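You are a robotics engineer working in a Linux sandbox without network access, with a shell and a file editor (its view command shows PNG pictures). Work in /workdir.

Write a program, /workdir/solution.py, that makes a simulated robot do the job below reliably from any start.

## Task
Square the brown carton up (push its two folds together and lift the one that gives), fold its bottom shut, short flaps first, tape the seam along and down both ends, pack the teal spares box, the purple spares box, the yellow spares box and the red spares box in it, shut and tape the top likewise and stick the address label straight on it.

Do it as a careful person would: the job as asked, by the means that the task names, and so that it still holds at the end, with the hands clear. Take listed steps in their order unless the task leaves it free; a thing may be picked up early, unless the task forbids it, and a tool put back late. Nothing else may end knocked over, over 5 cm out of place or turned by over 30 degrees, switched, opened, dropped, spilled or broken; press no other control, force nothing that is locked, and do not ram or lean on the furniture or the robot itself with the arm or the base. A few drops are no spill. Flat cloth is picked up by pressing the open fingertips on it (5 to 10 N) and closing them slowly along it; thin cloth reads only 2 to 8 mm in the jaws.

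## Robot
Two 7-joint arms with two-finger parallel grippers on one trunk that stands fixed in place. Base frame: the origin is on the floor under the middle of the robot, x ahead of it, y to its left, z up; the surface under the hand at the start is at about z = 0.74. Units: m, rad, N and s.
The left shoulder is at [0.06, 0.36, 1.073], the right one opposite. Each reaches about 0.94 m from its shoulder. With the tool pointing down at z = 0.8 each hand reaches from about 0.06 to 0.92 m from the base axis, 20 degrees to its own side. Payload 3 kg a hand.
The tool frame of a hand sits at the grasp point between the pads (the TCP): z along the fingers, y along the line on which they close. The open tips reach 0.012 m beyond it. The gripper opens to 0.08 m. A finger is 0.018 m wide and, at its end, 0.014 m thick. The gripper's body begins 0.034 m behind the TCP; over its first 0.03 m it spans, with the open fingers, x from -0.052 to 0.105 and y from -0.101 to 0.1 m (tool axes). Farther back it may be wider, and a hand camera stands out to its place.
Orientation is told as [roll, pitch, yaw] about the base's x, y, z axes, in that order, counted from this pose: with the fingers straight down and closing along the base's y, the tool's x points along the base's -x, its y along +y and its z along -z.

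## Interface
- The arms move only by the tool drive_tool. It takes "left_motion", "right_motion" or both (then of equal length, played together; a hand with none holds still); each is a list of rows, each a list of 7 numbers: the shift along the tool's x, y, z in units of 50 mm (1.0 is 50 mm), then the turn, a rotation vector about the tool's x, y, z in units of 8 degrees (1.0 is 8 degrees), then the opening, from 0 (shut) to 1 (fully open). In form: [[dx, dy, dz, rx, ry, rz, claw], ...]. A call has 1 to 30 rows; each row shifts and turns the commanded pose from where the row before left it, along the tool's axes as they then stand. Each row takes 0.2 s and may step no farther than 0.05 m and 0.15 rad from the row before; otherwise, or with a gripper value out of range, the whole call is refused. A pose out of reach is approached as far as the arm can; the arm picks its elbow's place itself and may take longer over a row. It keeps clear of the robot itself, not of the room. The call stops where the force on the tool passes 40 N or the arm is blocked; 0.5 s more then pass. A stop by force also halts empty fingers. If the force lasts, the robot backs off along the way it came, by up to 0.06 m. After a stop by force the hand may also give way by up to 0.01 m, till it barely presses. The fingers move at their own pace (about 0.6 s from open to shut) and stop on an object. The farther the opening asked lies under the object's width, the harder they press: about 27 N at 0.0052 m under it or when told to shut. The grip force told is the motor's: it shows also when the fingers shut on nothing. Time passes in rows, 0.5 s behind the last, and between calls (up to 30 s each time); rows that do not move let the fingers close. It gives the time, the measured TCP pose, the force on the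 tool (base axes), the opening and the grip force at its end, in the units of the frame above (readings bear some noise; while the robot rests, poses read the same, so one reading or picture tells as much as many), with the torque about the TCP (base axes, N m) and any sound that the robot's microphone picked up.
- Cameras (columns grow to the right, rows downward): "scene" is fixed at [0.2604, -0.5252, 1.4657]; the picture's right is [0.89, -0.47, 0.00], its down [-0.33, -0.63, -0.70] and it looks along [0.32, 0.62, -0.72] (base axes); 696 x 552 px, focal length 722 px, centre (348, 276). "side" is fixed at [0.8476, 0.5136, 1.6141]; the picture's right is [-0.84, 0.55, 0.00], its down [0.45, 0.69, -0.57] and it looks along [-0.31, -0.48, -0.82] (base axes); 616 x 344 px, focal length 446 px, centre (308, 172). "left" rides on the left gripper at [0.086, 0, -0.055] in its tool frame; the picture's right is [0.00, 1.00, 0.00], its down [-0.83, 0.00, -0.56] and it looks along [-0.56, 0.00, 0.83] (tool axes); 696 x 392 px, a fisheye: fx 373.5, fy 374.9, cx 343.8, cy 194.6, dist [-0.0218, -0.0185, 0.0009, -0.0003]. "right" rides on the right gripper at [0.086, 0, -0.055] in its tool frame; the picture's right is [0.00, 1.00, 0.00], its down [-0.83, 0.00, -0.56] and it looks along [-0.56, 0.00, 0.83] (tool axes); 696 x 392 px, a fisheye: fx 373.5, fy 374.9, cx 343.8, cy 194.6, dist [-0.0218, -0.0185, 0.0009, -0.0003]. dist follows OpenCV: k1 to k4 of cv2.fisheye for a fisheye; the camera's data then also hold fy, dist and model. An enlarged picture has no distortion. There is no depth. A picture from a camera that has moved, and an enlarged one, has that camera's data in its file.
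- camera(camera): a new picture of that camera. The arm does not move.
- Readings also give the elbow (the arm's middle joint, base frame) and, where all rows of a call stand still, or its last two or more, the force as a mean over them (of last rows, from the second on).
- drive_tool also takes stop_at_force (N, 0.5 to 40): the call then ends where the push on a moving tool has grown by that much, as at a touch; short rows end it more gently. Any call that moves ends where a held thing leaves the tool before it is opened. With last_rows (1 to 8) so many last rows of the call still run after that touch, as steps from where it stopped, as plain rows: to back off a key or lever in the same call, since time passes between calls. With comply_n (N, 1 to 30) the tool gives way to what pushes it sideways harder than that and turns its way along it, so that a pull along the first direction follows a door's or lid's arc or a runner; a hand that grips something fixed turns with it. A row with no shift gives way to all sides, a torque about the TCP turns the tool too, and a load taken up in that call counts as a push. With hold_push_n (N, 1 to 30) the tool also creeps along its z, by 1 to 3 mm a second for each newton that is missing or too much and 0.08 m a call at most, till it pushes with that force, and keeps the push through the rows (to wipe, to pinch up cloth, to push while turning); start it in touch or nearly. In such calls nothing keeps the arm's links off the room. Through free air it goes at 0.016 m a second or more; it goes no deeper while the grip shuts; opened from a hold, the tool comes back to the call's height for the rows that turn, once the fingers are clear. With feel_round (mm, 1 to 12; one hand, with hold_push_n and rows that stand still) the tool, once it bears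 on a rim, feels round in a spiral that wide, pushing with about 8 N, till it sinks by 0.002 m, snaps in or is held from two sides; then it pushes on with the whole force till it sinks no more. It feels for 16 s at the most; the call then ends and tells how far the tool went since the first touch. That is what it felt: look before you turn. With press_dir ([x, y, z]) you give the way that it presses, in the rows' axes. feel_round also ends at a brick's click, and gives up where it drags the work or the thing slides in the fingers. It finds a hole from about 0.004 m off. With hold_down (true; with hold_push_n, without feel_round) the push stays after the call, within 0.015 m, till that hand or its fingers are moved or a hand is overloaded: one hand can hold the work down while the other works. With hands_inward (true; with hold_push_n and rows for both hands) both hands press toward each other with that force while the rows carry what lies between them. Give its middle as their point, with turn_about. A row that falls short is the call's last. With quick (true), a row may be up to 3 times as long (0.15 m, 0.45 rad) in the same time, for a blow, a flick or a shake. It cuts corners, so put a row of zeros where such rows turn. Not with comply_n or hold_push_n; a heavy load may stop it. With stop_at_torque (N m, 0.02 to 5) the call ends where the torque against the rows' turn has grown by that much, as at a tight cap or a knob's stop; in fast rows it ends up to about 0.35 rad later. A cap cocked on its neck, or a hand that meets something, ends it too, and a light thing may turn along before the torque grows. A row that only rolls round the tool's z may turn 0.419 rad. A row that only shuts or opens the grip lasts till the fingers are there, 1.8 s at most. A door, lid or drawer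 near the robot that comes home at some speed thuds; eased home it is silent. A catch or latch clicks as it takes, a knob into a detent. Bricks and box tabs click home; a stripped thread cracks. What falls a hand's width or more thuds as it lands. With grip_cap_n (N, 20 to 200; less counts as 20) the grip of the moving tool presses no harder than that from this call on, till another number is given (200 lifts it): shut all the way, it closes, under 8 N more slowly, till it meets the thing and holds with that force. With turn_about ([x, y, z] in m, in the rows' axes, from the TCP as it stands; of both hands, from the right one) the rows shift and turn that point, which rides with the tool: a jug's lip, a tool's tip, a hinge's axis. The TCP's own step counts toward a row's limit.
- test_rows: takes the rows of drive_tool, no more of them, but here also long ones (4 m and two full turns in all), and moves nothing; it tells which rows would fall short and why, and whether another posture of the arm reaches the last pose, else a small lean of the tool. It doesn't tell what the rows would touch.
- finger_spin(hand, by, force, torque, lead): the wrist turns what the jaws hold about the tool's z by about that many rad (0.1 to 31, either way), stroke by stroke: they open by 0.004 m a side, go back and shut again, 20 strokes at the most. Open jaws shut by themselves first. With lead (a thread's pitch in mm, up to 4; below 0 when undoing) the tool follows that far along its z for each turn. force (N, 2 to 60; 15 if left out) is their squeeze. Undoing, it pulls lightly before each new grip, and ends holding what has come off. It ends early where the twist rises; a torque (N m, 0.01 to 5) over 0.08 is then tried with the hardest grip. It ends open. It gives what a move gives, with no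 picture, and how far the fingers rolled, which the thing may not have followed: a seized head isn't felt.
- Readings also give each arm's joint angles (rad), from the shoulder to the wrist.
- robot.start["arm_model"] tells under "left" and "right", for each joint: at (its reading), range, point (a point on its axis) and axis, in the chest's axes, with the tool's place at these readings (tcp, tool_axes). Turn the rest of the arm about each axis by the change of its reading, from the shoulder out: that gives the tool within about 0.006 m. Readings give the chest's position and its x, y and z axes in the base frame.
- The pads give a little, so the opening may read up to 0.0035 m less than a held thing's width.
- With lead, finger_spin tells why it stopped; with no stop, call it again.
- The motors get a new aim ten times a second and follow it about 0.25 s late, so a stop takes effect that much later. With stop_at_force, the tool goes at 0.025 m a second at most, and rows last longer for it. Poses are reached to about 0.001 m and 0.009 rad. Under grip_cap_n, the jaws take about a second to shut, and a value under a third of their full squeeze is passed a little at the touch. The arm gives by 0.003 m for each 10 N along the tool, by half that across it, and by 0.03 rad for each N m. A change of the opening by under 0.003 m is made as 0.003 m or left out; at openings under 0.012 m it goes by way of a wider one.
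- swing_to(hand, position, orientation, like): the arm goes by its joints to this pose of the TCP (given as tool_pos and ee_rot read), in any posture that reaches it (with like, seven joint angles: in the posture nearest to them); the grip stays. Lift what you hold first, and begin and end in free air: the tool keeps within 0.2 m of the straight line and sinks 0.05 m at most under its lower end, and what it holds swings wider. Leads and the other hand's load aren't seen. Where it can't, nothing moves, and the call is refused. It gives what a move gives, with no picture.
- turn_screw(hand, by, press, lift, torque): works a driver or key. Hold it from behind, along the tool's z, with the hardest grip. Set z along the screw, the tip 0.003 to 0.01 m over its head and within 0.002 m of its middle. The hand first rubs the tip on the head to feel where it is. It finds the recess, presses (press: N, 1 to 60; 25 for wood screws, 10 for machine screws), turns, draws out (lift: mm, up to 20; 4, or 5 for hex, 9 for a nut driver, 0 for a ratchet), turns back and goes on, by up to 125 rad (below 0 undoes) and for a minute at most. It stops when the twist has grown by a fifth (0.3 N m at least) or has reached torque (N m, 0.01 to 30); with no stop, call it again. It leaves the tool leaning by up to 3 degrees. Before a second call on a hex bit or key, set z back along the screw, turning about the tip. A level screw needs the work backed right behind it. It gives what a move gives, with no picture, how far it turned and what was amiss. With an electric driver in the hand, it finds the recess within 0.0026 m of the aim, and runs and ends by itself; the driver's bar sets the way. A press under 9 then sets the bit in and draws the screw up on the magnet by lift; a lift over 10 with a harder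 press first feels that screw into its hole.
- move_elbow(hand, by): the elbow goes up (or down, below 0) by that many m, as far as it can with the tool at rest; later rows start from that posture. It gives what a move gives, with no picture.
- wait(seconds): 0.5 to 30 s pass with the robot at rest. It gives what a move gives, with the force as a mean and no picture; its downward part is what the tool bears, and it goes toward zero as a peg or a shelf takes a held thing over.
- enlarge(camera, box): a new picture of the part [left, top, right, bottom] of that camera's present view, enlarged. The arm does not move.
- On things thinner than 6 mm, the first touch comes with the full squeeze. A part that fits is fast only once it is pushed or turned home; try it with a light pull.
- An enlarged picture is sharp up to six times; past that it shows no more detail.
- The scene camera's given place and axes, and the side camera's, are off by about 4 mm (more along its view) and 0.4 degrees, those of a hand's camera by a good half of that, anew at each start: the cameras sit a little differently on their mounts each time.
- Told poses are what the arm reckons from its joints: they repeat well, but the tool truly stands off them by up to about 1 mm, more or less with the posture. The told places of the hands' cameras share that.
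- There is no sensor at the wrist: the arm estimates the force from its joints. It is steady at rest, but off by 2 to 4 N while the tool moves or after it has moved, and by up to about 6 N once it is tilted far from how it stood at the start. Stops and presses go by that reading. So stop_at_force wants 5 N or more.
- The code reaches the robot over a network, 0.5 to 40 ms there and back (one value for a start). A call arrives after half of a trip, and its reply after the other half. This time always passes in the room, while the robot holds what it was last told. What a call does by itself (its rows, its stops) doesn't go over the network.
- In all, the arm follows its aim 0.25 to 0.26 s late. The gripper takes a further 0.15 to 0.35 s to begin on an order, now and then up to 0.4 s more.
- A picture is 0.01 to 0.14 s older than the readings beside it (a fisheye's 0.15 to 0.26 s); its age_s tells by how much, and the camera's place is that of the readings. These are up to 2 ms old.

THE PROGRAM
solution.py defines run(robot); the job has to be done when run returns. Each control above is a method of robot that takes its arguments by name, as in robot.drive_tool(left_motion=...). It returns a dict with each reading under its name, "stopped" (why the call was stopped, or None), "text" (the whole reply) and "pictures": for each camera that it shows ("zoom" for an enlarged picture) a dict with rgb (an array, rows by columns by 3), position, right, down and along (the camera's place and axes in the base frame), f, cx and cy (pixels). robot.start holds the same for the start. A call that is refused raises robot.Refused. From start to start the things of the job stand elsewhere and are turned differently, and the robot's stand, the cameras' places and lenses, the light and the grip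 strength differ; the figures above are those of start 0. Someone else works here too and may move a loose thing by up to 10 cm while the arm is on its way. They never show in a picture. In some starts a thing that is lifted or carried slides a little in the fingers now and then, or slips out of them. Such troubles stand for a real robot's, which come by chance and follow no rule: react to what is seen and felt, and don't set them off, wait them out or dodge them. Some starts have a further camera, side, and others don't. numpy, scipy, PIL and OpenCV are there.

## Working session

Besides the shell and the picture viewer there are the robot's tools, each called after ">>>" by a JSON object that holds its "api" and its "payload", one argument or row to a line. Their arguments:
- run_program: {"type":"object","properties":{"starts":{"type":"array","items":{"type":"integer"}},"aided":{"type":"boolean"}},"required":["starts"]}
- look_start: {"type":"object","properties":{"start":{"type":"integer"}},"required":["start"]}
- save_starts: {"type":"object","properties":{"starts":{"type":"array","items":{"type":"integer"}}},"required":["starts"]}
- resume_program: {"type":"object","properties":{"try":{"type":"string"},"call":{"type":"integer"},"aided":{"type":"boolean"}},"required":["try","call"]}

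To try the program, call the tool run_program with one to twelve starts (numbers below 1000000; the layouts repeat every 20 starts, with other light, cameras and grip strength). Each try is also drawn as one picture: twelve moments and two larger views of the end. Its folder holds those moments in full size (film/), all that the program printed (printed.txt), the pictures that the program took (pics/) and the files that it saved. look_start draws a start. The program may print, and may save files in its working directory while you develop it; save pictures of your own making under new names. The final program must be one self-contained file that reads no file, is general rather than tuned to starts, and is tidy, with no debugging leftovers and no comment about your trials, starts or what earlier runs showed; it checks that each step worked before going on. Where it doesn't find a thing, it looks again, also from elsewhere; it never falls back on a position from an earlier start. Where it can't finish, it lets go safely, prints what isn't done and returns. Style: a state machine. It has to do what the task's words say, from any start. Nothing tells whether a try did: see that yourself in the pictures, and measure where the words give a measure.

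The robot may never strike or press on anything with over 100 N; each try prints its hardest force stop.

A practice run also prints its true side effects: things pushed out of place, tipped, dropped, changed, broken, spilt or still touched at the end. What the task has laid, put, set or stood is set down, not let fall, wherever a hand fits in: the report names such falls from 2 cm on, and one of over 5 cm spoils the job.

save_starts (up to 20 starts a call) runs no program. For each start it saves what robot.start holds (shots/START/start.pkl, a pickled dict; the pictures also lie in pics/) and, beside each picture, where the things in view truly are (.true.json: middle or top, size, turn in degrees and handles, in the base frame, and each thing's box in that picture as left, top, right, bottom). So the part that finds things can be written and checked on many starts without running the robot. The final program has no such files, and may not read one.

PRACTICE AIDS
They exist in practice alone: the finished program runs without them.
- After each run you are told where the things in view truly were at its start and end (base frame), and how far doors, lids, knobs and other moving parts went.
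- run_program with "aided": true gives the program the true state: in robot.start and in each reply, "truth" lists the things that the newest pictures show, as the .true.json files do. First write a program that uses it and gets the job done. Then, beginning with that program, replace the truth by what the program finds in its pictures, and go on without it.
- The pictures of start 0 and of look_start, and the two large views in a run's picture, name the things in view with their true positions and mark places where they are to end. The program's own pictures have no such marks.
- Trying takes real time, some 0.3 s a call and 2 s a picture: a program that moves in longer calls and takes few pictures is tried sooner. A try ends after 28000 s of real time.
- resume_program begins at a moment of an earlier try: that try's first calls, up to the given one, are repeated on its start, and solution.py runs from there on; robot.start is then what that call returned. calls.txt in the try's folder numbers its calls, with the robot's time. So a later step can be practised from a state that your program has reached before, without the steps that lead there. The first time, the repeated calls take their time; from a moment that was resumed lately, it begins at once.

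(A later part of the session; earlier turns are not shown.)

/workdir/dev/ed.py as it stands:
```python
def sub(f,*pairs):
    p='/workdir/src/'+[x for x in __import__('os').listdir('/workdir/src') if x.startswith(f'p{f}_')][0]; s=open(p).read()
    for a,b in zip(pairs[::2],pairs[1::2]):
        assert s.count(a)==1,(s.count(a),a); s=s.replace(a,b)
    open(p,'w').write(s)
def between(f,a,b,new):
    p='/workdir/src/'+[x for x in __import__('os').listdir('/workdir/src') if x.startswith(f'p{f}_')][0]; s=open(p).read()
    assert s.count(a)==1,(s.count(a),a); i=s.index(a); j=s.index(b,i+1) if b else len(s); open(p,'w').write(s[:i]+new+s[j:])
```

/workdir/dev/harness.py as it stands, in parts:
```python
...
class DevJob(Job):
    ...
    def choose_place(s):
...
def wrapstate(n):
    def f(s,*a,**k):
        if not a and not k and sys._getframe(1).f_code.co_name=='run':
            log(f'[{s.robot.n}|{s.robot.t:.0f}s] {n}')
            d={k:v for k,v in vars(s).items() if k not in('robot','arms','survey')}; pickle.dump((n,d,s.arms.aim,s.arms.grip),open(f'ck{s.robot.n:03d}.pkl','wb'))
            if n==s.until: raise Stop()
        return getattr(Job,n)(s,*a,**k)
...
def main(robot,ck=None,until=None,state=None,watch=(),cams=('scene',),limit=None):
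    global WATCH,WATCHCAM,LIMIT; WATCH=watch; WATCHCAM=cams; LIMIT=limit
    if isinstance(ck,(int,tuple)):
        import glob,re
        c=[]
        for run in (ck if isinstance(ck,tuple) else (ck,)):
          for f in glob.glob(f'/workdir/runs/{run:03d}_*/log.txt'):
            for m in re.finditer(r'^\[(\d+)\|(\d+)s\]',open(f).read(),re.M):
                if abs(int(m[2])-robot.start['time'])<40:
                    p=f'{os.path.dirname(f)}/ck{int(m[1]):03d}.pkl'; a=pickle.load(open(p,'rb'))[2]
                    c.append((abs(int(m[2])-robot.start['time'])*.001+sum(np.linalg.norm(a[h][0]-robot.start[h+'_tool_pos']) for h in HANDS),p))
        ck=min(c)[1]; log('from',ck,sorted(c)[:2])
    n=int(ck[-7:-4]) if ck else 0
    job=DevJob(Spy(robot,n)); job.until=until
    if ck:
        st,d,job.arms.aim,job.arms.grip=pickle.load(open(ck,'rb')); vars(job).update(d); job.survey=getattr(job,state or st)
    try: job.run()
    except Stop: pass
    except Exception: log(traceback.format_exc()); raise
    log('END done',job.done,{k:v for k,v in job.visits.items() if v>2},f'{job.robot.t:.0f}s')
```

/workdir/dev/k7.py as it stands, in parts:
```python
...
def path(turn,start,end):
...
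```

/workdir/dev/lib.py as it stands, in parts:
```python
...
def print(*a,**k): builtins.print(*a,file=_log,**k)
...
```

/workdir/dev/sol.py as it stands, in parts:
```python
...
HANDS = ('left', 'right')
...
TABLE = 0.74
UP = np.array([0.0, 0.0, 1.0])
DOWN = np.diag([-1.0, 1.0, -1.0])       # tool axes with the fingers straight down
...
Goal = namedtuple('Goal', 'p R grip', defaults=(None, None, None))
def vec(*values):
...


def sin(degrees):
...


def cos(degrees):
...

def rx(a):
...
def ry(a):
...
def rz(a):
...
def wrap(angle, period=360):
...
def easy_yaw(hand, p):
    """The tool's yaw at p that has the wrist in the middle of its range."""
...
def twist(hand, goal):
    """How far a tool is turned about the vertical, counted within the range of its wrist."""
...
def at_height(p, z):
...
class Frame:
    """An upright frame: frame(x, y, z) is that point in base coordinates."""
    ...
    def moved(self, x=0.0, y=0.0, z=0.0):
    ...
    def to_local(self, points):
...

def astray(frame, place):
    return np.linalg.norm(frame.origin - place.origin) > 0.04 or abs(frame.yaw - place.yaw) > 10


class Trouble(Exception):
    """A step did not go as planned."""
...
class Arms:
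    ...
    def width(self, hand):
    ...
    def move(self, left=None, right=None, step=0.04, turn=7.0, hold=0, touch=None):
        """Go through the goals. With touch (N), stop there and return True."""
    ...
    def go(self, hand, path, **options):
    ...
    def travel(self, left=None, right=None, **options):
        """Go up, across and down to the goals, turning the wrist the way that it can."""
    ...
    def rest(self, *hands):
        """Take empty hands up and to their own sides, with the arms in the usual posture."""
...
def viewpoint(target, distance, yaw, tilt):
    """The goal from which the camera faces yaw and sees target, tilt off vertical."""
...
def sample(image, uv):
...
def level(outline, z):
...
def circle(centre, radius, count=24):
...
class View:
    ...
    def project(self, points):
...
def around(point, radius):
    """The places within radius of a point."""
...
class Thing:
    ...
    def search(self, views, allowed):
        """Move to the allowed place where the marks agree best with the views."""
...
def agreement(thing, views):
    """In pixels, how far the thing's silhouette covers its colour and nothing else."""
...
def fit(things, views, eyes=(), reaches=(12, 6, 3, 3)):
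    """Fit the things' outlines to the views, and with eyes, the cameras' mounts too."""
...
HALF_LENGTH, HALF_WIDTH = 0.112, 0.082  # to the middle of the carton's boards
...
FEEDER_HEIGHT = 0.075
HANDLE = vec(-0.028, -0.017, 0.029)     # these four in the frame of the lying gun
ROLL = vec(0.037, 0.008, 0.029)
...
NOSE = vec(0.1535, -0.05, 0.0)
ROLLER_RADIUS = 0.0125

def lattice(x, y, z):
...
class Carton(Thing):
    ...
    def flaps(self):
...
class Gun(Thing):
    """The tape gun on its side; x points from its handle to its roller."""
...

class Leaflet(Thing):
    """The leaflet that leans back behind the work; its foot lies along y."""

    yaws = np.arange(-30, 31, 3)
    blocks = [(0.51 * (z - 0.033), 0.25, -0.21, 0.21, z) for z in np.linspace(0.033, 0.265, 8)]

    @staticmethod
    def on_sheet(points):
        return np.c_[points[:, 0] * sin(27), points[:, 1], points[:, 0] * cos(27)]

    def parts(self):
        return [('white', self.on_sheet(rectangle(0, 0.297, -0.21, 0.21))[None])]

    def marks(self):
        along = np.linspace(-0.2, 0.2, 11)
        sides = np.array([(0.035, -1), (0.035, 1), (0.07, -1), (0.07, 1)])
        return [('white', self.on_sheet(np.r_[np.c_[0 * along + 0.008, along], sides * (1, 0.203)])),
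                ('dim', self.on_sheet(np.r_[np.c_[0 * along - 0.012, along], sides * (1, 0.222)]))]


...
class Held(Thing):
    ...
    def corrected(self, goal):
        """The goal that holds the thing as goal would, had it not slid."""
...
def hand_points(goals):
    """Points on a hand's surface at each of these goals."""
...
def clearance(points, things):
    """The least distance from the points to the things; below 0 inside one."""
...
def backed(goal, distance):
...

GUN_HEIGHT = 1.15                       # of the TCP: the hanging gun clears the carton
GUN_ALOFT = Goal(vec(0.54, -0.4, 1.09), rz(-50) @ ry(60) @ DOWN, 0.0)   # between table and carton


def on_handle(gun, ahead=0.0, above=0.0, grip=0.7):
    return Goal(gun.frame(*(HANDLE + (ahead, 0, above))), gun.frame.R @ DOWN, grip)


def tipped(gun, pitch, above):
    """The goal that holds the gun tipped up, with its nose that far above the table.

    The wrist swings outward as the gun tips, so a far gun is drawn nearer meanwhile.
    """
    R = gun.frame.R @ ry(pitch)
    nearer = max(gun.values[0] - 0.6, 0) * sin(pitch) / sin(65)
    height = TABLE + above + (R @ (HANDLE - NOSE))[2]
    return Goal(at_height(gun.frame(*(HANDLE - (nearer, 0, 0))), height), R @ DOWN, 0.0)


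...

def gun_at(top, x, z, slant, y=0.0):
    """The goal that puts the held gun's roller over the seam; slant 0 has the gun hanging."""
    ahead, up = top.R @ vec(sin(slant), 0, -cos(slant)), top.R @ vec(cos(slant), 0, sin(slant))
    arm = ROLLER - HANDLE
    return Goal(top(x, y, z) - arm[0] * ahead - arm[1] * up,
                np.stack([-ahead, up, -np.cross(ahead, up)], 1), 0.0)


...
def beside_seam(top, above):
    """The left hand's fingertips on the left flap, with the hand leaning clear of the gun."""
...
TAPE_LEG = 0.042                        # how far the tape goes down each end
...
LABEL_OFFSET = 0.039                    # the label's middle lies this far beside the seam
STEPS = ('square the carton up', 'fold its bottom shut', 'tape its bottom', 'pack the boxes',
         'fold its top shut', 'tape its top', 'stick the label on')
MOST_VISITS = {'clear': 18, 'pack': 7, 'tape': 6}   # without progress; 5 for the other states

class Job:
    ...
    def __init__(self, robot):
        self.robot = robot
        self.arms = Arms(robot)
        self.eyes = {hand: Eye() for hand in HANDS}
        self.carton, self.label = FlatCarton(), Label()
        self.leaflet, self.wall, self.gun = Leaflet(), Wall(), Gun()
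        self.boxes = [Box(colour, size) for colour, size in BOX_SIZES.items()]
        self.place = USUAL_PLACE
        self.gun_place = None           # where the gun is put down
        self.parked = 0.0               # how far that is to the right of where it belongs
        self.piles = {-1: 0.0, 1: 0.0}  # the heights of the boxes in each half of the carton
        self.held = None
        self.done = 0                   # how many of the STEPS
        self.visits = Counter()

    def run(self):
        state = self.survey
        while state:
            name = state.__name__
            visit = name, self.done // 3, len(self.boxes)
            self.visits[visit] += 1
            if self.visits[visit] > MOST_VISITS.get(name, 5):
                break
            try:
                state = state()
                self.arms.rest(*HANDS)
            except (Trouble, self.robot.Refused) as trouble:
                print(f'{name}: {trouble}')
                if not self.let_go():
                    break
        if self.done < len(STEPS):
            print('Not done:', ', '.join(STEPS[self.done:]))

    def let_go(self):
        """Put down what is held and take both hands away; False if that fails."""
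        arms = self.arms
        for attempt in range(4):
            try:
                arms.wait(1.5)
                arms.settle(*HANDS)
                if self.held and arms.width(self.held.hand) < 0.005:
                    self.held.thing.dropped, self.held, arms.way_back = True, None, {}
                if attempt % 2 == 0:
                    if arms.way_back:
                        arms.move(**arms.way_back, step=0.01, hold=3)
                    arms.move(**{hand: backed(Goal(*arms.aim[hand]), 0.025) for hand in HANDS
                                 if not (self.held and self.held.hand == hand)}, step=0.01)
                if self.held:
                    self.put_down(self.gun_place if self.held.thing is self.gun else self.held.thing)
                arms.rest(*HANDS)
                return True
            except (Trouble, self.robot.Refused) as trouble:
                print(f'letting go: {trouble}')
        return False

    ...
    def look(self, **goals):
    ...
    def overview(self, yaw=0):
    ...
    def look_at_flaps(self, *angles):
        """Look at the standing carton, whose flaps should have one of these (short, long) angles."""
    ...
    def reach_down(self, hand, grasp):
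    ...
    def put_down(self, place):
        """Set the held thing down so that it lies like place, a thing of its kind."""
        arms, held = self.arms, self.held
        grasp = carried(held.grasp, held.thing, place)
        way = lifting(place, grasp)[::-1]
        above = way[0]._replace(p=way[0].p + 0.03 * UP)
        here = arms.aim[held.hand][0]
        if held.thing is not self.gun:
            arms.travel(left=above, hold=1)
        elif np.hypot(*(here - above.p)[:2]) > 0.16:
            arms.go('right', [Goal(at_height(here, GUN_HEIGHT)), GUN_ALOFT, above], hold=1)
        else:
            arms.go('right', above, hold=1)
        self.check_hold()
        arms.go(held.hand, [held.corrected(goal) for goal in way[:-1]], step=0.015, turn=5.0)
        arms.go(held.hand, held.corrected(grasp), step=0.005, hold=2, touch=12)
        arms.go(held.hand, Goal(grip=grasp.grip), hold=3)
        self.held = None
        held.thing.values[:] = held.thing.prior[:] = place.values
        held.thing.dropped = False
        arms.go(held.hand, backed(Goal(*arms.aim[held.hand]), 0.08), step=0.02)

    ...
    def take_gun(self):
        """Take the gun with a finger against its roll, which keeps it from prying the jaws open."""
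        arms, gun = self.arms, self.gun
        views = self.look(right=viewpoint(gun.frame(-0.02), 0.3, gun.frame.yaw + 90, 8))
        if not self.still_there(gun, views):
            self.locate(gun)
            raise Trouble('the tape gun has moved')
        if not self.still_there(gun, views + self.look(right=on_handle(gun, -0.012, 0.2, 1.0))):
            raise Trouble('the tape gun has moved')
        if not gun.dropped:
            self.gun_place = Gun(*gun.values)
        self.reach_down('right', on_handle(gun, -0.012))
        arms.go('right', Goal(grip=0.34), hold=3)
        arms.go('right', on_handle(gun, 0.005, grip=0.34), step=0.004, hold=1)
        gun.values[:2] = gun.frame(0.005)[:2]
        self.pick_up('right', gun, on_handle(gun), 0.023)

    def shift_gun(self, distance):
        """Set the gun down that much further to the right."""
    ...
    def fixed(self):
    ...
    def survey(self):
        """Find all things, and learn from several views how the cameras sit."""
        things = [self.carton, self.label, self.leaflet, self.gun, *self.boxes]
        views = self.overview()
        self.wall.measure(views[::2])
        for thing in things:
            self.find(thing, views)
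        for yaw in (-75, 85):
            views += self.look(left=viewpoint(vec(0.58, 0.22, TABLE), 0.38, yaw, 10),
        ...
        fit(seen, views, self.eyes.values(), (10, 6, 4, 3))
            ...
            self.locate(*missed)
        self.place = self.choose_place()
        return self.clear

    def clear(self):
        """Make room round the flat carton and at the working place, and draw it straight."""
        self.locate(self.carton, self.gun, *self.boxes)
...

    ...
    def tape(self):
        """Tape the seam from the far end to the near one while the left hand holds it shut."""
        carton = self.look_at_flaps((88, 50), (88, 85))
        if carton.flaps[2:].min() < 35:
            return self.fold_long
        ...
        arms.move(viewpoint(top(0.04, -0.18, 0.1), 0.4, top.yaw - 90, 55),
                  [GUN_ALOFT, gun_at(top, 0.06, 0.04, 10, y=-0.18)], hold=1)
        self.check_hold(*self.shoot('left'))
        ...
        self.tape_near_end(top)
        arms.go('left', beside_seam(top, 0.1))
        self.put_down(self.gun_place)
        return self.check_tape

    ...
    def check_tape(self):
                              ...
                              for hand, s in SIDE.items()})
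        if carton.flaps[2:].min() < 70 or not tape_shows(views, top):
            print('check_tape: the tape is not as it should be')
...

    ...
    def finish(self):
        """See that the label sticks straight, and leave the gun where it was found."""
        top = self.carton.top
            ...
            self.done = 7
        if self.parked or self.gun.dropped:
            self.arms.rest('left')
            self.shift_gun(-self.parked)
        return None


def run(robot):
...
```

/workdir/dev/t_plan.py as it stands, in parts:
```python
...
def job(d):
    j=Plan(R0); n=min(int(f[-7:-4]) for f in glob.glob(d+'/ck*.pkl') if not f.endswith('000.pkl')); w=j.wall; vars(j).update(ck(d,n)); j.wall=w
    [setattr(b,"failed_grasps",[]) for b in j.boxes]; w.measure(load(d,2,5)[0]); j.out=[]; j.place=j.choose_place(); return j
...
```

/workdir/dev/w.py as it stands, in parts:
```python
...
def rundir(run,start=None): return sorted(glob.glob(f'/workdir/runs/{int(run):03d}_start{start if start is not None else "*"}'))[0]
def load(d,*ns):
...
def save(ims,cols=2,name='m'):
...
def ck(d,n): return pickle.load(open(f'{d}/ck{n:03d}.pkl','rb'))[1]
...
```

View /workdir/v/m.png

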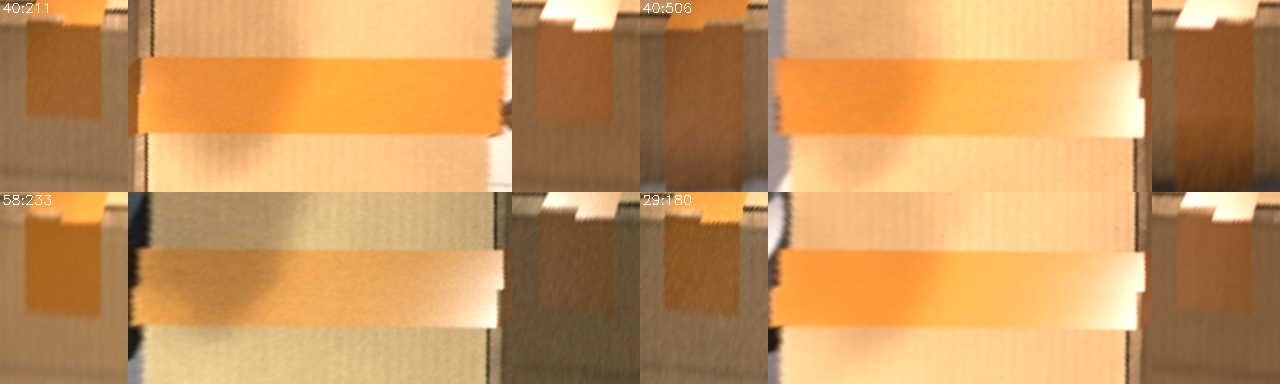

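```bash
cd /workdir && python3 -c "
import cv2,glob,numpy as np
ims=[cv2.imread(sorted(glob.glob(f'runs/096_start{s}/film/*'))[k]) for s,k in ((58,-1),(47,-1),(47,-3),(40,-1))]
print([i.shape for i in ims], sorted(glob.glob('runs/096_start47/film/*')))
ims=[cv2.resize(i,(696,552)) for i in ims]
cv2.imwrite('v/m.png',np.vstack([np.hstack(ims[:2]),np.hstack(ims[2:])]))"; python3 - <<'E'
import sys; sys.path.insert(0,'/workdir/dev')
from w import *
for s,ns in ((47,range(125,260)),(50,range(135,160)),(58,range(545,600))):
    d=rundir(96,s); last=None
    for n in ns:
        try: T=pickle.load(open(f'{d}/view{n:03d}.pkl','rb'))[5]
        except FileNotFoundError: continue
        g=T.get('red tape gun')
        if g and (g['centre'],g['yaw'])!=last and g['centre'][2]<.8: print(s,n,{k:v for k,v in g.items() if k not in('name','box')}); last=(g['centre'],g['yaw'])
E
```

```text
[(400, 640, 3), (400, 640, 3), (400, 640, 3), (400, 640, 3)] ['runs/096_start47/film/00_0s.png', 'runs/096_start47/film/01_23s.png', 'runs/096_start47/film/02_40s.png', 'runs/096_start47/film/03_105s.png', 'runs/096_start47/film/04_136s.png', 'runs/096_start47/film/05_160s.png', 'runs/096_start47/film/06_204s.png', 'runs/096_start47/film/07_274s.png', 'runs/096_start47/film/08_346s.png', 'runs/096_start47/film/09_431s.png', 'runs/096_start47/film/10_503s.png', 'runs/096_start47/film/11_606s.png']
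47 132 {'centre': [0.548, -0.416, 0.769], 'size': [0.307, 0.125, 0.058], 'yaw': 15.0, 'tilt': 0, 'foot_top_z': [0.74, 0.798], 'handles': [[0.462, -0.457, 0.769]]}
47 140 {'centre': [0.552, -0.415, 0.769], 'size': [0.307, 0.125, 0.058], 'yaw': 14.0, 'tilt': 0, 'foot_top_z': [0.74, 0.798], 'handles': [[0.466, -0.454, 0.769]]}
47 188 {'centre': [0.387, -0.467, 0.769], 'size': [0.307, 0.125, 0.058], 'yaw': -61.0, 'tilt': 0, 'foot_top_z': [0.74, 0.798], 'handles': [[0.327, -0.393, 0.769]]}
47 225 {'centre': [0.389, -0.471, 0.769], 'size': [0.307, 0.125, 0.058], 'yaw': -61.0, 'tilt': 0, 'foot_top_z': [0.74, 0.798], 'handles': [[0.329, -0.397, 0.769]]}
50 146 {'centre': [0.627, -0.47, 0.769], 'size': [0.307, 0.125, 0.058], 'yaw': -4.0, 'tilt': 0, 'foot_top_z': [0.74, 0.798], 'handles': [[0.533, -0.482, 0.769]]}
50 154 {'centre': [0.632, -0.471, 0.769], 'size': [0.307, 0.125, 0.058], 'yaw': -3.0, 'tilt': 0, 'foot_top_z': [0.74, 0.798], 'handles': [[0.538, -0.482, 0.769]]}
58 552 {'centre': [0.648, -0.314, 0.767], 'size': [0.307, 0.125, 0.058], 'yaw': -94.0, 'tilt': 176, 'foot_top_z': [0.727, 0.808], 'handles': [[0.671, -0.222, 0.761]]}
```

View /workdir/v/m.png

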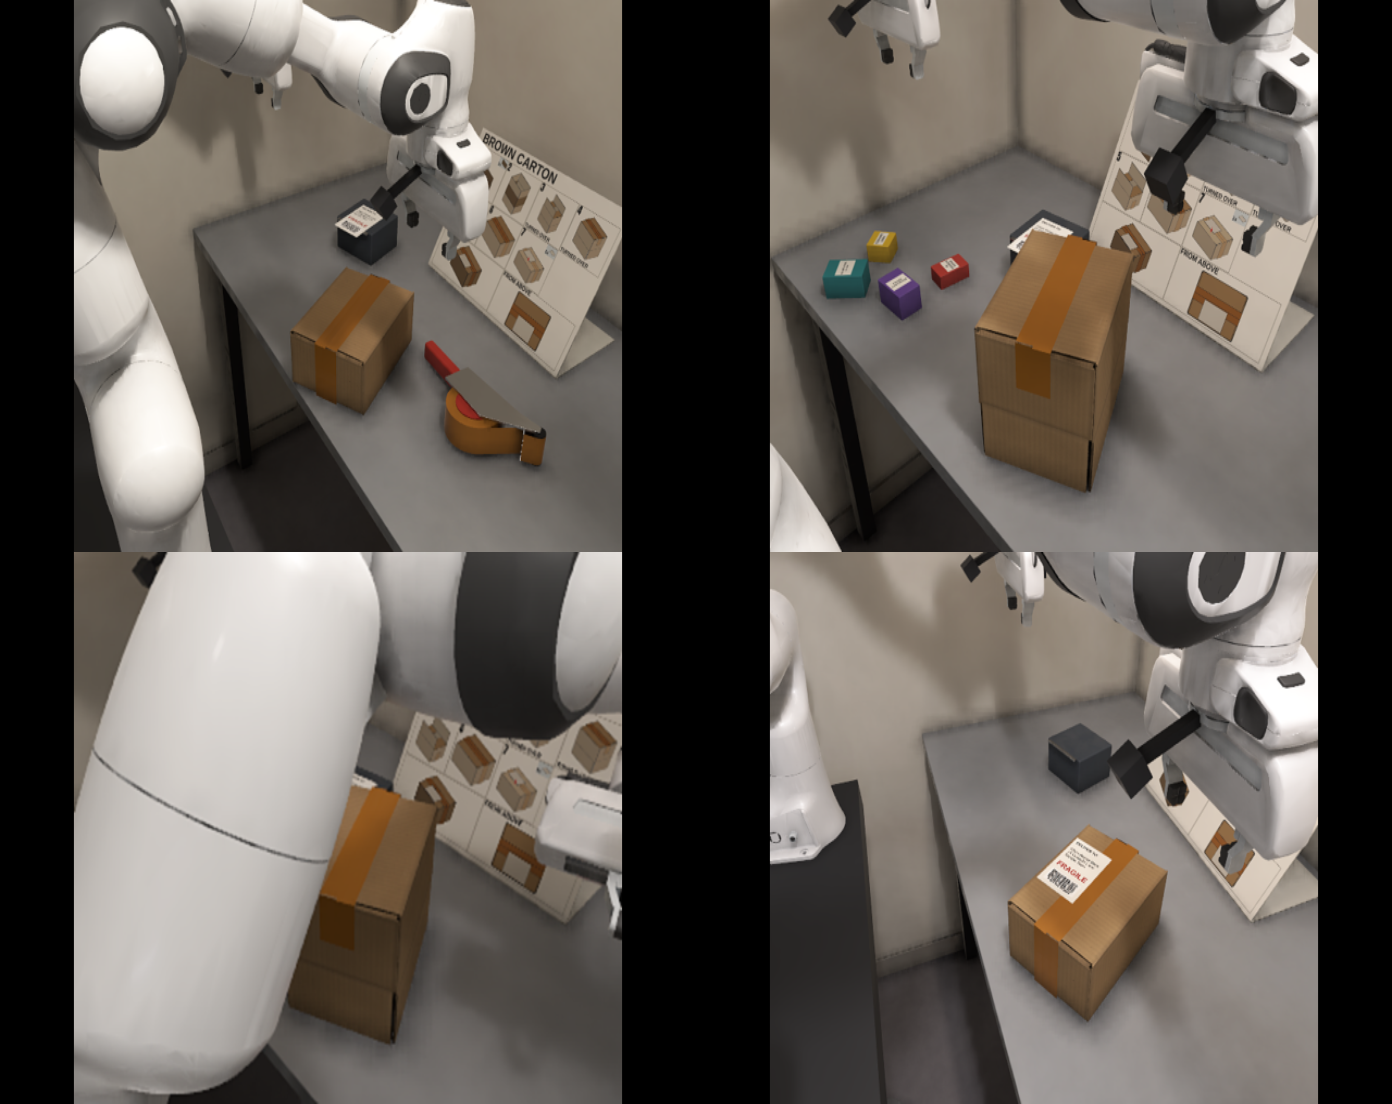

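```bash
cd /workdir && ls shots | tr '\n' ' '; python3 - <<'E'
import json,glob
for s in range(20):
    T={}
    for f in glob.glob(f'/workdir/shots/{s}/**/*.true.json',recursive=True)+glob.glob(f'/workdir/pics/*/{s}*.true.json'):
        d=json.load(open(f))
        for t in (d if isinstance(d,list) else d.get('things',d)): T[t['name']]=t
    if s==0: print(list(T)); 
    g=T.get('red tape gun'); c=T['brown carton']; l=[v for k,v in T.items() if 'leaf' in k or 'instr' in k or 'sheet' in k]
    print(s,g and (g['centre'][:2],g['yaw']),c['centre'][:2],c['yaw'],[(v['centre'],v['yaw']) for v in l], T['address label']['centre'][:2])
E
grep -h ' place' runs/093_*/log.txt runs/096_*/log.txt | sed -E 's/place (\[[^]]*\]).*Leaflet/\1 Leaflet/' ; cat dev/kin.py | head -60
```

```text
0 1 10 11 12 13 14 15 16 17 18 19 2 3 4 5 6 7 8 9 ['brown carton', 'teal spares box', 'brown carton inside', 'purple spares box', 'yellow spares box', 'red spares box', 'address label', 'brown carton back wall', 'brown carton back top flap', 'brown carton left wall', 'brown carton front top flap', 'brown carton left top flap', 'brown carton right wall', 'brown carton right top flap', 'brown carton back bottom flap', 'brown carton front bottom flap']
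0 None [0.511, 0.056] -79.0 [] [0.673, 0.317]
1 None [0.577, -0.007] -83.0 [] [0.766, 0.226]
2 ([0.662, -0.431], 6.0) [0.623, -0.043] -70.0 [] [0.721, 0.169]
3 None [0.573, -0.035] -90.0 [] [0.73, 0.215]
4 None [0.526, 0.041] -102.0 [] [0.702, 0.186]
5 None [0.524, 0.04] -69.0 [] [0.703, 0.205]
6 None [0.48, -0.072] -82.0 [] [0.759, 0.119]
7 None [0.482, 0.039] -82.0 [] [0.713, 0.142]
8 None [0.616, 0.159] -99.0 [] [0.698, 0.419]
9 None [0.483, -0.061] -90.0 [] [0.556, 0.165]
10 None [0.564, -0.034] -108.0 [] [0.762, 0.144]
11 None [0.564, 0.011] -89.0 [] [0.708, 0.23]
12 None [0.523, -0.035] -90.0 [] [0.68, 0.215]
13 None [0.599, 0.002] -101.0 [] [0.68, 0.215]
14 None [0.584, -0.072] -94.0 [] [0.779, 0.226]
15 ([0.617, -0.388], -2.0) [0.628, -0.054] -79.0 [] [0.669, 0.212]
16 None [0.532, 0.017] -105.0 [] [0.635, 0.328]
17 ([0.709, -0.461], 3.0) [0.506, -0.001] -75.0 [([0.915, -0.066, 0.873], -95.0)] [0.749, 0.239]
18 None [0.637, -0.088] -89.0 [] [0.739, 0.206]
19 ([0.604, -0.441], 10.0) [0.573, -0.035] -90.0 [] [0.73, 0.215]
     [0.535 -0.09] Leaflet[0.859 -0.098] [7.7] s1.00
     [0.535 -0.09] Leaflet[0.866 -0.154] [1.0] s1.00
     [0.535 -0.09] Leaflet[0.882 -0.136] [-0.0] s1.00
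     [0.535 -0.09] Leaflet[0.806 -0.197] [-8.2] s1.00
     [0.535 -0.09] Leaflet[0.801 0.09] [-10.6] s0.95
     [0.485 -0.15] Leaflet[0.728 -0.178] [-0.8] s0.97
     [0.535 -0.09] Leaflet[0.83 -0.135] [0.1] s0.99
     [0.535 -0.09] Leaflet[0.84 -0.171] [-14.0] s0.97
     [0.535 -0.09] Leaflet[0.876 -0.161] [-0.0] s1.00
     [0.535 -0.09] Leaflet[0.82 0.029] [3.4] s0.97
     [0.535 -0.09] Leaflet[0.821 -0.06] [-4.6] s0.97
     [0.535 -0.09] Leaflet[0.882 -0.135] [0.0] s1.00
     [0.485 -0.15] Leaflet[0.728 -0.178] [-0.7] s0.96
     [0.535 -0.09] Leaflet[0.82 0.029] [3.5] s0.96
     [0.535 -0.09] Leaflet[0.836 0.041] [-0.7] s0.99
     [0.535 -0.09] Leaflet[0.829 -0.11] [2.6] s0.99
     [0.535 -0.09] Leaflet[0.882 -0.136] [-0.2] s0.98
     [0.535 -0.09] Leaflet[0.832 -0.069] [-1.3] s0.94
     [0.535 -0.09] Leaflet[0.831 -0.166] [-5.3] s0.99
     [0.535 -0.09] Leaflet[0.818 -0.065] [-5.0] s0.96
     [0.535 -0.09] Leaflet[0.83 -0.136] [0.1] s1.00
     [0.535 -0.09] Leaflet[0.864 -0.143] [0.7] s1.00
import numpy as np, pickle
from scipy.spatial.transform import Rotation as Rot
_s=pickle.load(open('/workdir/shots/19/start.pkl','rb'))
def _rot(a,t):
    K=np.array([[0,-a[2],a[1]],[a[2],0,-a[0]],[-a[1],a[0],0]]); return np.eye(3)+np.sin(t)*K+(1-np.cos(t))*K@K
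class Arm:
    def __init__(s,h,start=_s):
        m=start['arm_model'][h]; s.q0=np.array(m['at']); s.lim=np.array(m['range']); o=np.array(start['chest position'])
        s.P=np.array(m['point'])+o; s.A=np.array(m['axis']); s.A/=np.linalg.norm(s.A,axis=1,keepdims=True)
        s.t=np.array(m['tcp'])+o; s.R=np.array(m['tool_axes']).T; u,_,v=np.linalg.svd(s.R); s.R=u@v
    def fk(s,q):
        R=np.eye(3); t=np.zeros(3); P=[];Ax=[]
        for i in range(7):
            P.append(R@s.P[i]+t); Ax.append(R@s.A[i])
            Q=_rot(s.A[i],q[i]-s.q0[i]); t=t+R@(s.P[i]-Q@s.P[i]); R=R@Q
        return R@s.t+t,R@s.R,np.array(P),np.array(Ax)
    def ik(s,p,R,q,it=60,centre=0.15):
        q=np.array(q,float); mid=s.lim.mean(1); hw=(s.lim[:,1]-s.lim[:,0])/2
        for k in range(it):
            t,Q,P,Ax=s.fk(q); e=np.r_[p-t,0.3*Rot.from_matrix(R@Q.T).as_rotvec()]
            J=np.vstack([np.cross(Ax,t-P).T,0.3*Ax.T]); Ji=J.T@np.linalg.inv(J@J.T+1e-4*np.eye(6))
            x=(q-mid)/hw; g=-centre*x**5*(k<it-8)
            dq=Ji@e+(np.eye(7)-Ji@J)@g; n=np.abs(dq).max()
            q=np.clip(q+dq*min(1,0.3/max(n,1e-9)),s.lim[:,0],s.lim[:,1])
            if n<1e-4: break
        return q,np.linalg.norm(e)
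    def margin(s,q): return np.minimum(q-s.lim[:,0],s.lim[:,1]-q).min()
    def sols(s,p,R,n=30,seed=0):
        rng=np.random.default_rng(seed); out=[]
        for _ in range(n):
            q,e=s.ik(np.array(p,float),R,rng.uniform(s.lim[:,0],s.lim[:,1])*[.6,.5,.6,1,1,1,1],it=120)
            if e<2e-3 and all(np.abs(q-o).max()>0.8 for o in out): out.append(q)
        return sorted(out,key=lambda q:-s.margin(q))
ARM={h:Arm(h) for h in('left','right')}
```

View /workdir/start0/pics/000_side.png

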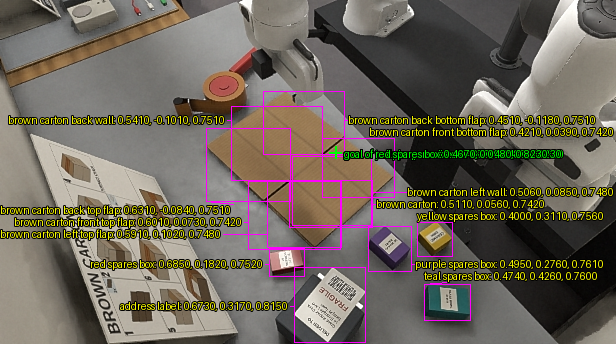

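```bash
cd /workdir && python3 - <<'E'
import sys; sys.path.insert(0,'/workdir/dev')
from w import *
import re,os
seen={}
for d in sorted(glob.glob('/workdir/runs/0[89]*_start*'))[::-1]:
    s=int(d.split('start')[1])%20
    if s in seen or not os.path.exists(d+'/ck016.pkl'): continue
    try: c=ck(d,16)
    except Exception as e: continue
    vs,T=load(d,2,3,5,6,9,12)
    # near edge: brightness along x at y=-0.6..-0.5
    cks=sorted(glob.glob(d+'/ck*.pkl')); last=pickle.load(open(cks[min(6,len(cks)-1)],'rb'))[1]
    seen[s]=(d[-11:],c['gun'].values.round(3),c['leaflet'].values.round(2),c['place'].origin[:2].round(3),round(last['parked'],2))
for s in sorted(seen): print(s,*seen[s])
d=rundir(96,40); vs,T=load(d,3,6,9,12)
g=np.stack(np.meshgrid(np.arange(1.15,0.1,-.002),np.arange(0.2,-1.1,-.002),indexing='ij'),-1); P=np.dstack([g,np.full(g.shape[:2],TABLE)])
ims=[sample(v.picture['rgb'],v.project(P))[...,::-1].copy() for v in vs]
for im in ims:
    for y in np.arange(-1,0.2,.1): cv2.putText(im,f'{y:.1f}',(int((0.2-y)/.002),12),0,.35,(0,255,255))
    for x in np.arange(.2,1.1,.1): cv2.putText(im,f'{x:.1f}',(0,int((1.15-x)/.002)),0,.35,(0,255,255))
save(ims,2)
E
```

```text
0 096_start40 [ 0.542 -0.321 23.276] [ 0.84  0.04 -0.66] [ 0.535 -0.09 ] 0.1
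1 093_start21 [ 0.611 -0.42  14.07 ] [ 0.86 -0.1   7.69] [ 0.535 -0.09 ] 0.0
2 093_start22 [ 0.66  -0.43   6.913] [ 0.87 -0.15  1.02] [ 0.535 -0.09 ] 0.04
3 093_start23 [ 0.603 -0.441 11.13 ] [ 0.88 -0.14 -0.02] [ 0.535 -0.09 ] 0.0
4 096_start44 [  0.611  -0.418 -11.025] [ 0.83 -0.11  2.61] [ 0.535 -0.09 ] 0.0
5 093_start25 [ 0.582 -0.445 11.201] [ 0.81 -0.2  -8.17] [ 0.535 -0.09 ] 0.0
6 096_start46 [ 0.698 -0.463  5.441] [ 0.88 -0.14 -0.18] [ 0.535 -0.09 ] 0.0
7 096_start47 [ 0.543 -0.418 17.43 ] [ 0.83 -0.07 -1.3 ] [ 0.535 -0.09 ] 0.0
8 093_start28 [ 0.574 -0.316 18.871] [  0.8    0.09 -10.59] [ 0.535 -0.09 ] 0.06
9 096_start29 [ 0.543 -0.453 14.258] [ 0.73 -0.18 -0.71] [ 0.485 -0.15 ] 0.0
10 096_start50 [ 0.627 -0.47  -2.444] [ 0.83 -0.17 -5.34] [ 0.535 -0.09 ] 0.0
11 096_start51 [ 0.62  -0.422 11.453] [ 0.82 -0.07 -4.99] [ 0.535 -0.09 ] 0.0
12 096_start52 [ 0.552 -0.44  11.332] [ 0.83 -0.14  0.08] [ 0.535 -0.09 ] 0.0
13 093_start33 [ 0.553 -0.44  11.47 ] [ 0.83 -0.14  0.14] [ 0.535 -0.09 ] 0.0
14 093_start34 [ 0.601 -0.435 31.178] [  0.84  -0.17 -14.01] [ 0.535 -0.09 ] 0.06
15 093_start35 [ 0.616 -0.387 -0.887] [ 0.88 -0.16 -0.03] [ 0.535 -0.09 ] 0.08
16 096_start36 [ 0.61  -0.36  18.753] [0.82 0.03 3.46] [ 0.535 -0.09 ] 0.03
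17 093_start37 [ 0.707 -0.46   3.816] [ 0.82 -0.06 -4.61] [ 0.535 -0.09 ] 0.0
18 096_start58 [ 0.676 -0.424 -9.07 ] [ 0.86 -0.14  0.7 ] [ 0.535 -0.09 ] 0.06
19 093_start39 [ 0.603 -0.44  11.281] [ 0.88 -0.14  0.05] [ 0.535 -0.09 ] 0.0
```

View /workdir/v/m.png

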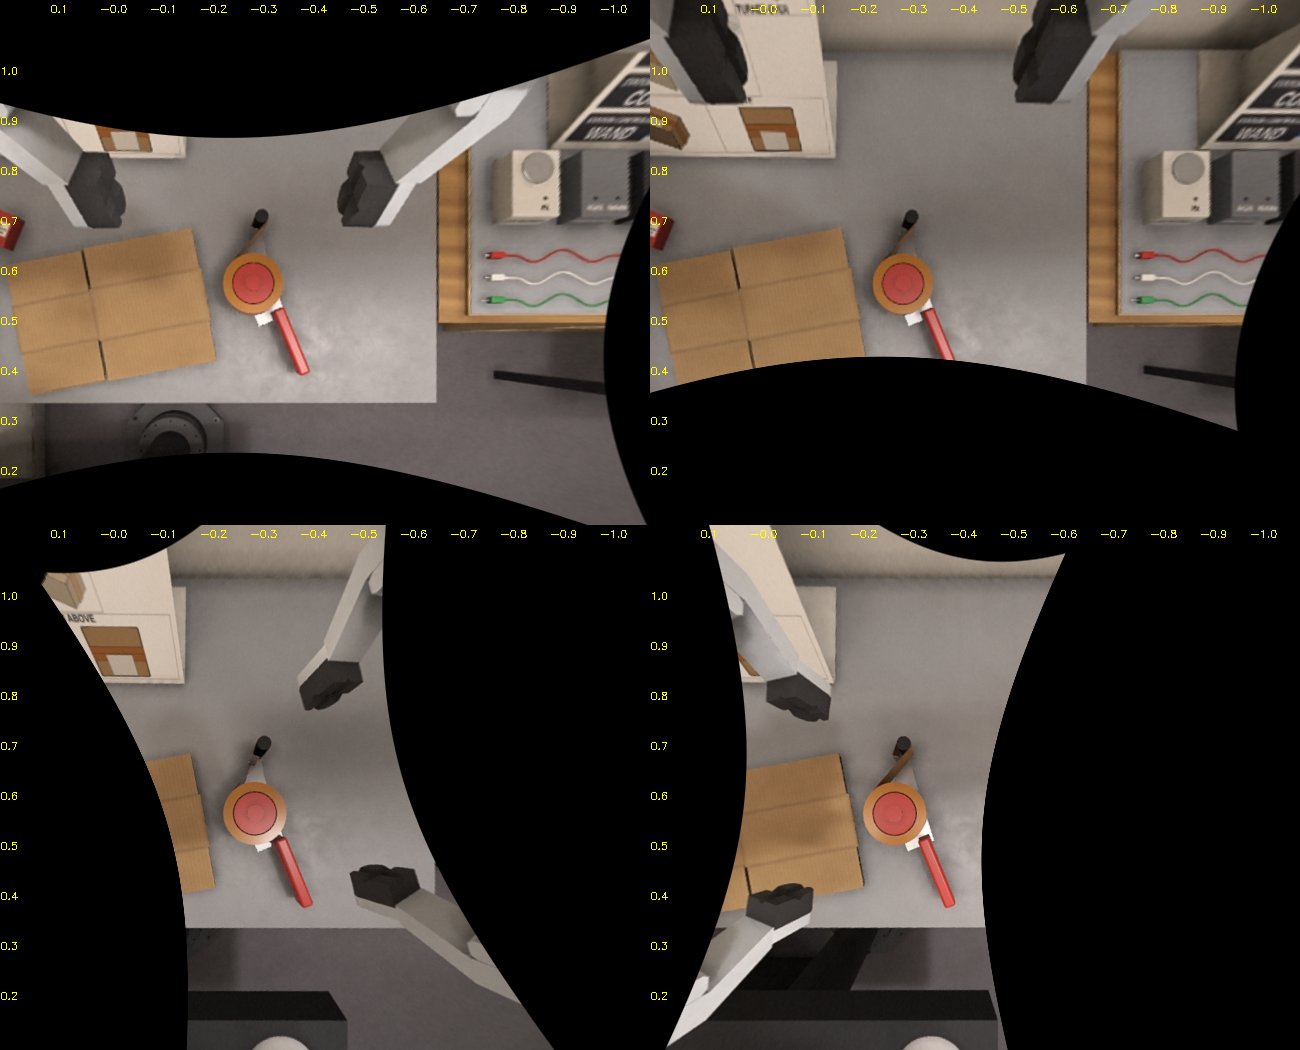

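```bash
cd /workdir && cp -r src dev/src_096 && cd dev && python3 - <<'E'
from ed import *
sub(3,"""class Leaflet(Thing):""",'''class FallenGun(Gun):
    """The gun after a fall. Its further values are its pitch (nose down) and its roll."""

    hull = np.concatenate([level(circle(ROLL, 0.054), z) for z in (0.0, 0.056)]
                          + [lattice([0.152], (-0.06, -0.04), (0.0, 0.058)),
                             lattice([-0.1515], (-0.027, -0.007), (0.013, 0.045))])

    def __init__(self, pitch, roll):
        self.shape = [(pitch, 12.0), (roll, 12.0)]
        super().__init__()

    @property
    def attitude(self):
        return ry(self.values[3]) @ rx(self.values[4])

    def placed(self, points):
        return points @ self.attitude.T - (self.hull @ self.attitude[2]).min() * UP

    def point(self, point):
        return self.frame(*self.placed(point))

    def parts(self):
        roll, core, handle = super().parts()
        if self.attitude[2, 2] < -0.3:
            core = 'red', core[1] - 0.0485 * UP
        return [(colour, self.placed(faces)) for colour, faces in (roll, core, handle)]

    def marks(self):
        ring, _, handle = super().marks()
        return [(colour, self.placed(level(points[:, :2], ROLL[2]))) for colour, points in (ring, handle)]


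class Leaflet(Thing):''',
"""ROLLER_RADIUS = 0.0125""","""BUTT = vec(-0.136, -0.017, 0.029)
ROLLER_RADIUS = 0.0125""",
"# these four in","# these five in")
between(4,"GUN_HEIGHT = 1.15","def on_handle",'''GUN_HEIGHT = 1.15                       # of the TCP: the hanging gun clears the carton
GUN_STATION = Frame(0.62, -0.39, -63)   # where it hangs between table and carton, far from any edge
BUTT_TILT = 25


''')
between(4,"def tipped(","def gun_at",'''def tipped(gun, u):
    """The goal that holds the gun on its way from lying (u = 0) to hanging at its station (1)."""
    frame = between(gun.frame.moved(*HANDLE), GUN_STATION, u)
    R = frame.R @ ry(90 * u)
    nose = TABLE + np.interp(u, [0.55, 0.8], [0.002, 0.017])
    return Goal(at_height(frame(), nose + (R @ (HANDLE - NOSE))[2]), R @ DOWN, 0.0)


def lifting(thing, grasp):
    """The way off the table. The gun leaves it hanging, or it would turn in the fingers."""
    if isinstance(thing, Gun):
        return [tipped(thing, u) for u in np.linspace(0, 1, 10)]
    return [backed(grasp, distance)._replace(grip=0.0) for distance in (0.0, 0.025, 0.06)]


def butt_arc(nose, pitches):
    """Where the handle's end passes as the gun is swung up about its nose; nose is a Frame."""
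    length, half = (NOSE - BUTT)[0], BUTT[2]
    return [nose(half * sin(pitch) - length * cos(pitch), 0, half * cos(pitch) + length * sin(pitch))
            for pitch in pitches]


def butt_grips(gun, place):
    """Pairs of goals that hold the handle's end of the fallen gun, and of it laid right at place."""
    flipped = gun.attitude[2, 2] < 0
    for tilt, spin in product((BUTT_TILT, 0, -BUTT_TILT, -2 * BUTT_TILT), (0, 180)):
        yield (Goal(gun.point(BUTT), gun.frame.R @ ry(-tilt) @ rz(spin) @ DOWN, 0.7),
               Goal(place.frame(*BUTT), place.frame.R @ ry(-BUTT_TILT) @ rz(spin + 180 * flipped) @ DOWN, 0.0))


''')
sub(5,'''        above = way[0]._replace(p=way[0].p + 0.03 * UP)
        here = arms.aim[held.hand][0]
        if held.thing is not self.gun:
            arms.travel(left=above, hold=1)
        elif np.hypot(*(here - above.p)[:2]) > 0.16:
            arms.go('right', [Goal(at_height(here, GUN_HEIGHT)), GUN_ALOFT, above], hold=1)
        else:
            arms.go('right', above, hold=1)
''','''        here = arms.aim[held.hand][0]
        if held.thing is self.gun:
            if self.carton.frame.to_local(here)[1] > -0.12:
                arms.go('right', [Goal(at_height(here, GUN_HEIGHT)),
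                                  way[0]._replace(p=at_height(way[0].p, GUN_HEIGHT))])
            arms.go('right', held.corrected(way[0]), hold=1)
        else:
            arms.travel(left=way[0]._replace(p=way[0].p + 0.03 * UP), hold=1)
''',
"""        if not gun.dropped:
            self.gun_place = Gun(*gun.values)
""","""        if astray(gun.frame, self.gun_place.frame):
            self.gun_place = Gun(*gun.values)
""",
"""        self.place = self.choose_place()
""","""        self.gun_place = Gun(*self.gun.values)
        self.place = self.choose_place()
""",
"""[GUN_ALOFT, gun_at(top, 0.06, 0.04, 10, y=-0.18)], hold=1)""","""gun_at(top, 0.06, 0.04, 10, y=-0.18), hold=1)""",
"""        arms.go('left', beside_seam(top, 0.1))
        self.put_down(self.gun_place)
""","""        self.taped = True
        if carton.shut:
            self.gun_place.values[1] += self.parked
            self.parked = 0.0
        arms.move(beside_seam(top, 0.1), gun_at(top, -HALF_LENGTH - 0.047, -TAPE_LEG, 36, y=-0.135))
        self.put_down(self.gun_place)
""",
"""        carton = self.look_at_flaps((88, 50), (88, 85))
""","""        if self.taped:
            return self.check_tape
        carton = self.look_at_flaps((88, 50), (88, 85))
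""",
"""        if carton.flaps[2:].min() < 70 or""","""        self.taped = False
        if carton.flaps[2:].min() < 70 or""",
"""        self.held = None
        self.done = 0""","""        self.held = None
        self.taped = False              # tape has been laid, but not yet looked at
        self.done = 0""",
'''"""See that the label sticks straight, and leave the gun where it was found."""''','''"""See that the label sticks straight."""''',
"""        if self.parked or self.gun.dropped:
            self.arms.rest('left')
            self.shift_gun(-self.parked)
""","")
between(5,"    def run(self):","    def let_go",'''    def run(self):
        while self.state:
            state = self.right_gun if self.gun.dropped else self.state
            name = state.__name__
            visit = name, self.done // 3, len(self.boxes)
            self.visits[visit] += 1
            if self.visits[visit] > MOST_VISITS.get(name, 5):
                break
            try:
                self.state = state()
                self.arms.rest(*HANDS)
            except (Trouble, self.robot.Refused) as trouble:
                print(f'{name}: {trouble}')
                if not self.let_go():
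                    break
        undone = ['put the tape gun back'] * bool(self.gun.dropped or self.parked) + STEPS[self.done:]
        if undone:
            print('Not done:', ', '.join(undone))

''')
sub(5,"""        self.visits = Counter()
""","""        self.visits = Counter()
        self.state = self.survey
""","STEPS = ('square","STEPS = ['square","'stick the label on')","'stick the label on']",
"'tape': 6}","'tape': 8, 'right_gun': 12}",
"""    def clear(self):
""",'''    def find_fallen_gun(self):
        """Search the table for the gun in each of the ways that it may lie."""
        views = self.overview()
        for yaw in (-70, 80):
            views += self.look(right=viewpoint(GUN_STATION(y=0.05), 0.4, yaw, 10))
        guesses = [FallenGun(*pair) for pair in product((0, 25, 50), (0, 180, 90, -90))]
        for guess in guesses:
            guess.search(views, around(GUN_STATION(), 0.45))
            fit([guess], views, reaches=(12, 6, 3))
        gun = max(guesses, key=lambda guess: agreement(guess, views))
        if gun.support < 0.4:
            raise Trouble('the tape gun is not to be seen')
        views += self.look(right=viewpoint(gun.point(HANDLE), 0.3, 0, 8))
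        fit([gun], views)
        return gun

    def right_gun(self):
        """Put the fallen gun back: hang it by its handle's end, and lay it down right side up."""
        arms, place = self.arms, self.gun_place
        gun = self.find_fallen_gun()
        if gun.attitude[2, 2] > cos(8) and not astray(gun.frame, place.frame, 0.025, 8):
            self.gun = Gun(*gun.values[:3])
            return self.state
        obstacles = [self.carton, *self.fixed()]

        def merit(grips):
            room = clearance(hand_points([backed(grips[0], d) for d in (0, 0.04, 0.08)]), obstacles)
            turned = max(abs(twist('right', goal) - easy_yaw('right', goal.p)) for goal in grips)
            return min(room, 0.015) - 0.001 * max(turned - 130, 0)
        first, last = max(butt_grips(gun, place), key=merit)
        arms.travel(right=backed(first, 0.13))
        self.reach_down('right', first)
        arms.go('right', Goal(grip=0.0), hold=4)
        if arms.width('right') < 0.012:
            arms.go('right', first, hold=3)
            raise Trouble('the right hand did not get hold of the tape gun')
        nose = Frame(*gun.point(BUTT * (0, 1, 1) + NOSE * (1, 0, 0))[:2], gun.frame.yaw)
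        up = butt_arc(nose, np.linspace(max(gun.values[3], 0), 80, 9))
        down = butt_arc(place.frame.moved(NOSE[0], BUTT[1]), np.linspace(90, 0, 13))
        nearer = place.frame.R[:, 0] * max(down[0][0] - 0.72, 0)
        down = [p - nearer * min(k / 4, 1) for p, k in zip(down, range(12, -1, -1))]
        high = down[0][2] + 0.015
        midway = rz((twist('right', first) + twist('right', last)) / 2) @ DOWN
        arms.go('right', [Goal(p) for p in up[1:]], step=0.015)
        arms.go('right', [Goal(at_height(up[-1], high)), Goal(at_height((up[-1] + down[0]) / 2, high), midway),
                          Goal(at_height(down[0], high), last.R)], step=0.015, turn=5.0, hold=2)
        arms.go('right', [Goal(p) for p in down], step=0.012, hold=2)
        arms.go('right', Goal(grip=0.7), hold=3)
        arms.go('right', backed(last, 0.08)._replace(grip=0.7), step=0.02)
        return self.state

    def clear(self):
''')
sub(1,"""def astray(frame, place):
    return np.linalg.norm(frame.origin - place.origin) > 0.04 or abs(frame.yaw - place.yaw) > 10
""","""def astray(frame, place, distance=0.04, angle=10):
    return (np.linalg.norm(frame.origin - place.origin) > distance
            or abs(wrap(frame.yaw - place.yaw)) > angle)
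""")
E
cd /workdir; sed -i "s/job.survey=getattr(job,state or st)/job.state=getattr(job,state or st)/; s/not in('robot','arms','survey')}/not in('robot','arms','survey','state')}/" dev/harness.py; grep -n "^\[" runs/096_start47/log.txt | head -12; cat dev/k7.py | head -40
```

```text
1:[0|0s] survey
4:[16|26s] clear
5:[24|34s] square
8:[43|122s] stand_up
10:[59|161s] stand_up
12:[64|171s] spread
16:[76|191s] fold_short
20:[91|240s] fold_long
24:[104|283s] tape
32:[125|322s] tape
46:[181|434s] tape
53:[210|480s] tape
from w import *
from kin import ARM
class R0:
    start={h+k:v for h in HANDS for k,v in (('_grip_width',.08),('_ee_rot',[0,0,0]),('_tool_pos',[.5,0,1]))}
def follow(h,goals,q,centre=.02):
    A=ARM[h]; a=Arms(R0); a.aim[h]=goals[0][:2]; m=(9,0); e=0; qs=[]
    for g in a.trail({h:goals},.04,9)[h]:
        q,err=A.ik(g.p,g.R,q,it=12,centre=centre); mm=np.minimum(q-A.lim[:,0],A.lim[:,1]-q); m=min(m,(mm.min(),mm.argmin()+1)); e=max(e,err)
    return q,'%.2f(j%d)%s'%(*m,'!%.0f'%(e*1e3) if e>.002 else '')
def path(turn,start,end):
    return [(Goal(vec(.54,.3,1.09),DOWN,1),Goal(vec(.54,-.3,1.09),DOWN,1)),pair(over_side,start),turn.at(start,0,.025,.08,max(turn.swing,-20)),turn.at(start,0,.025,.06),turn.at(start,0,0),*turn.carry(start,end,0)[::3],turn.at(end,90,.03,.06),pair(over_side,end)]
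def test(turn,start,end):
    P=path(turn,start,end)
    return ' '.join(follow(h,[p[k] for p in P],Arms.USUAL_JOINTS*vec(s,1,s,1,s,1,1))[1] for k,(h,s) in enumerate(SIDE.items()))
if __name__=='__main__':
  for swing,slope,gx in ((-35,12,-.045),(-50,12,-.045),(-20,12,-.045),(-35,20,-.045),(-35,20,-.02),(-20,20,-.03),(-10,18,-.03)):
    print(swing,slope,gx,' | '.join(test(Turn((gx,0),swing,slope),Carton(Frame(x,y,yaw),False,False),Carton(Frame(x,y,8),True,True)) for x,y,yaw in ((.532,-.094,28),(.548,-.078,34),(.485,-.128,28),(.48,-.17,30))))
```

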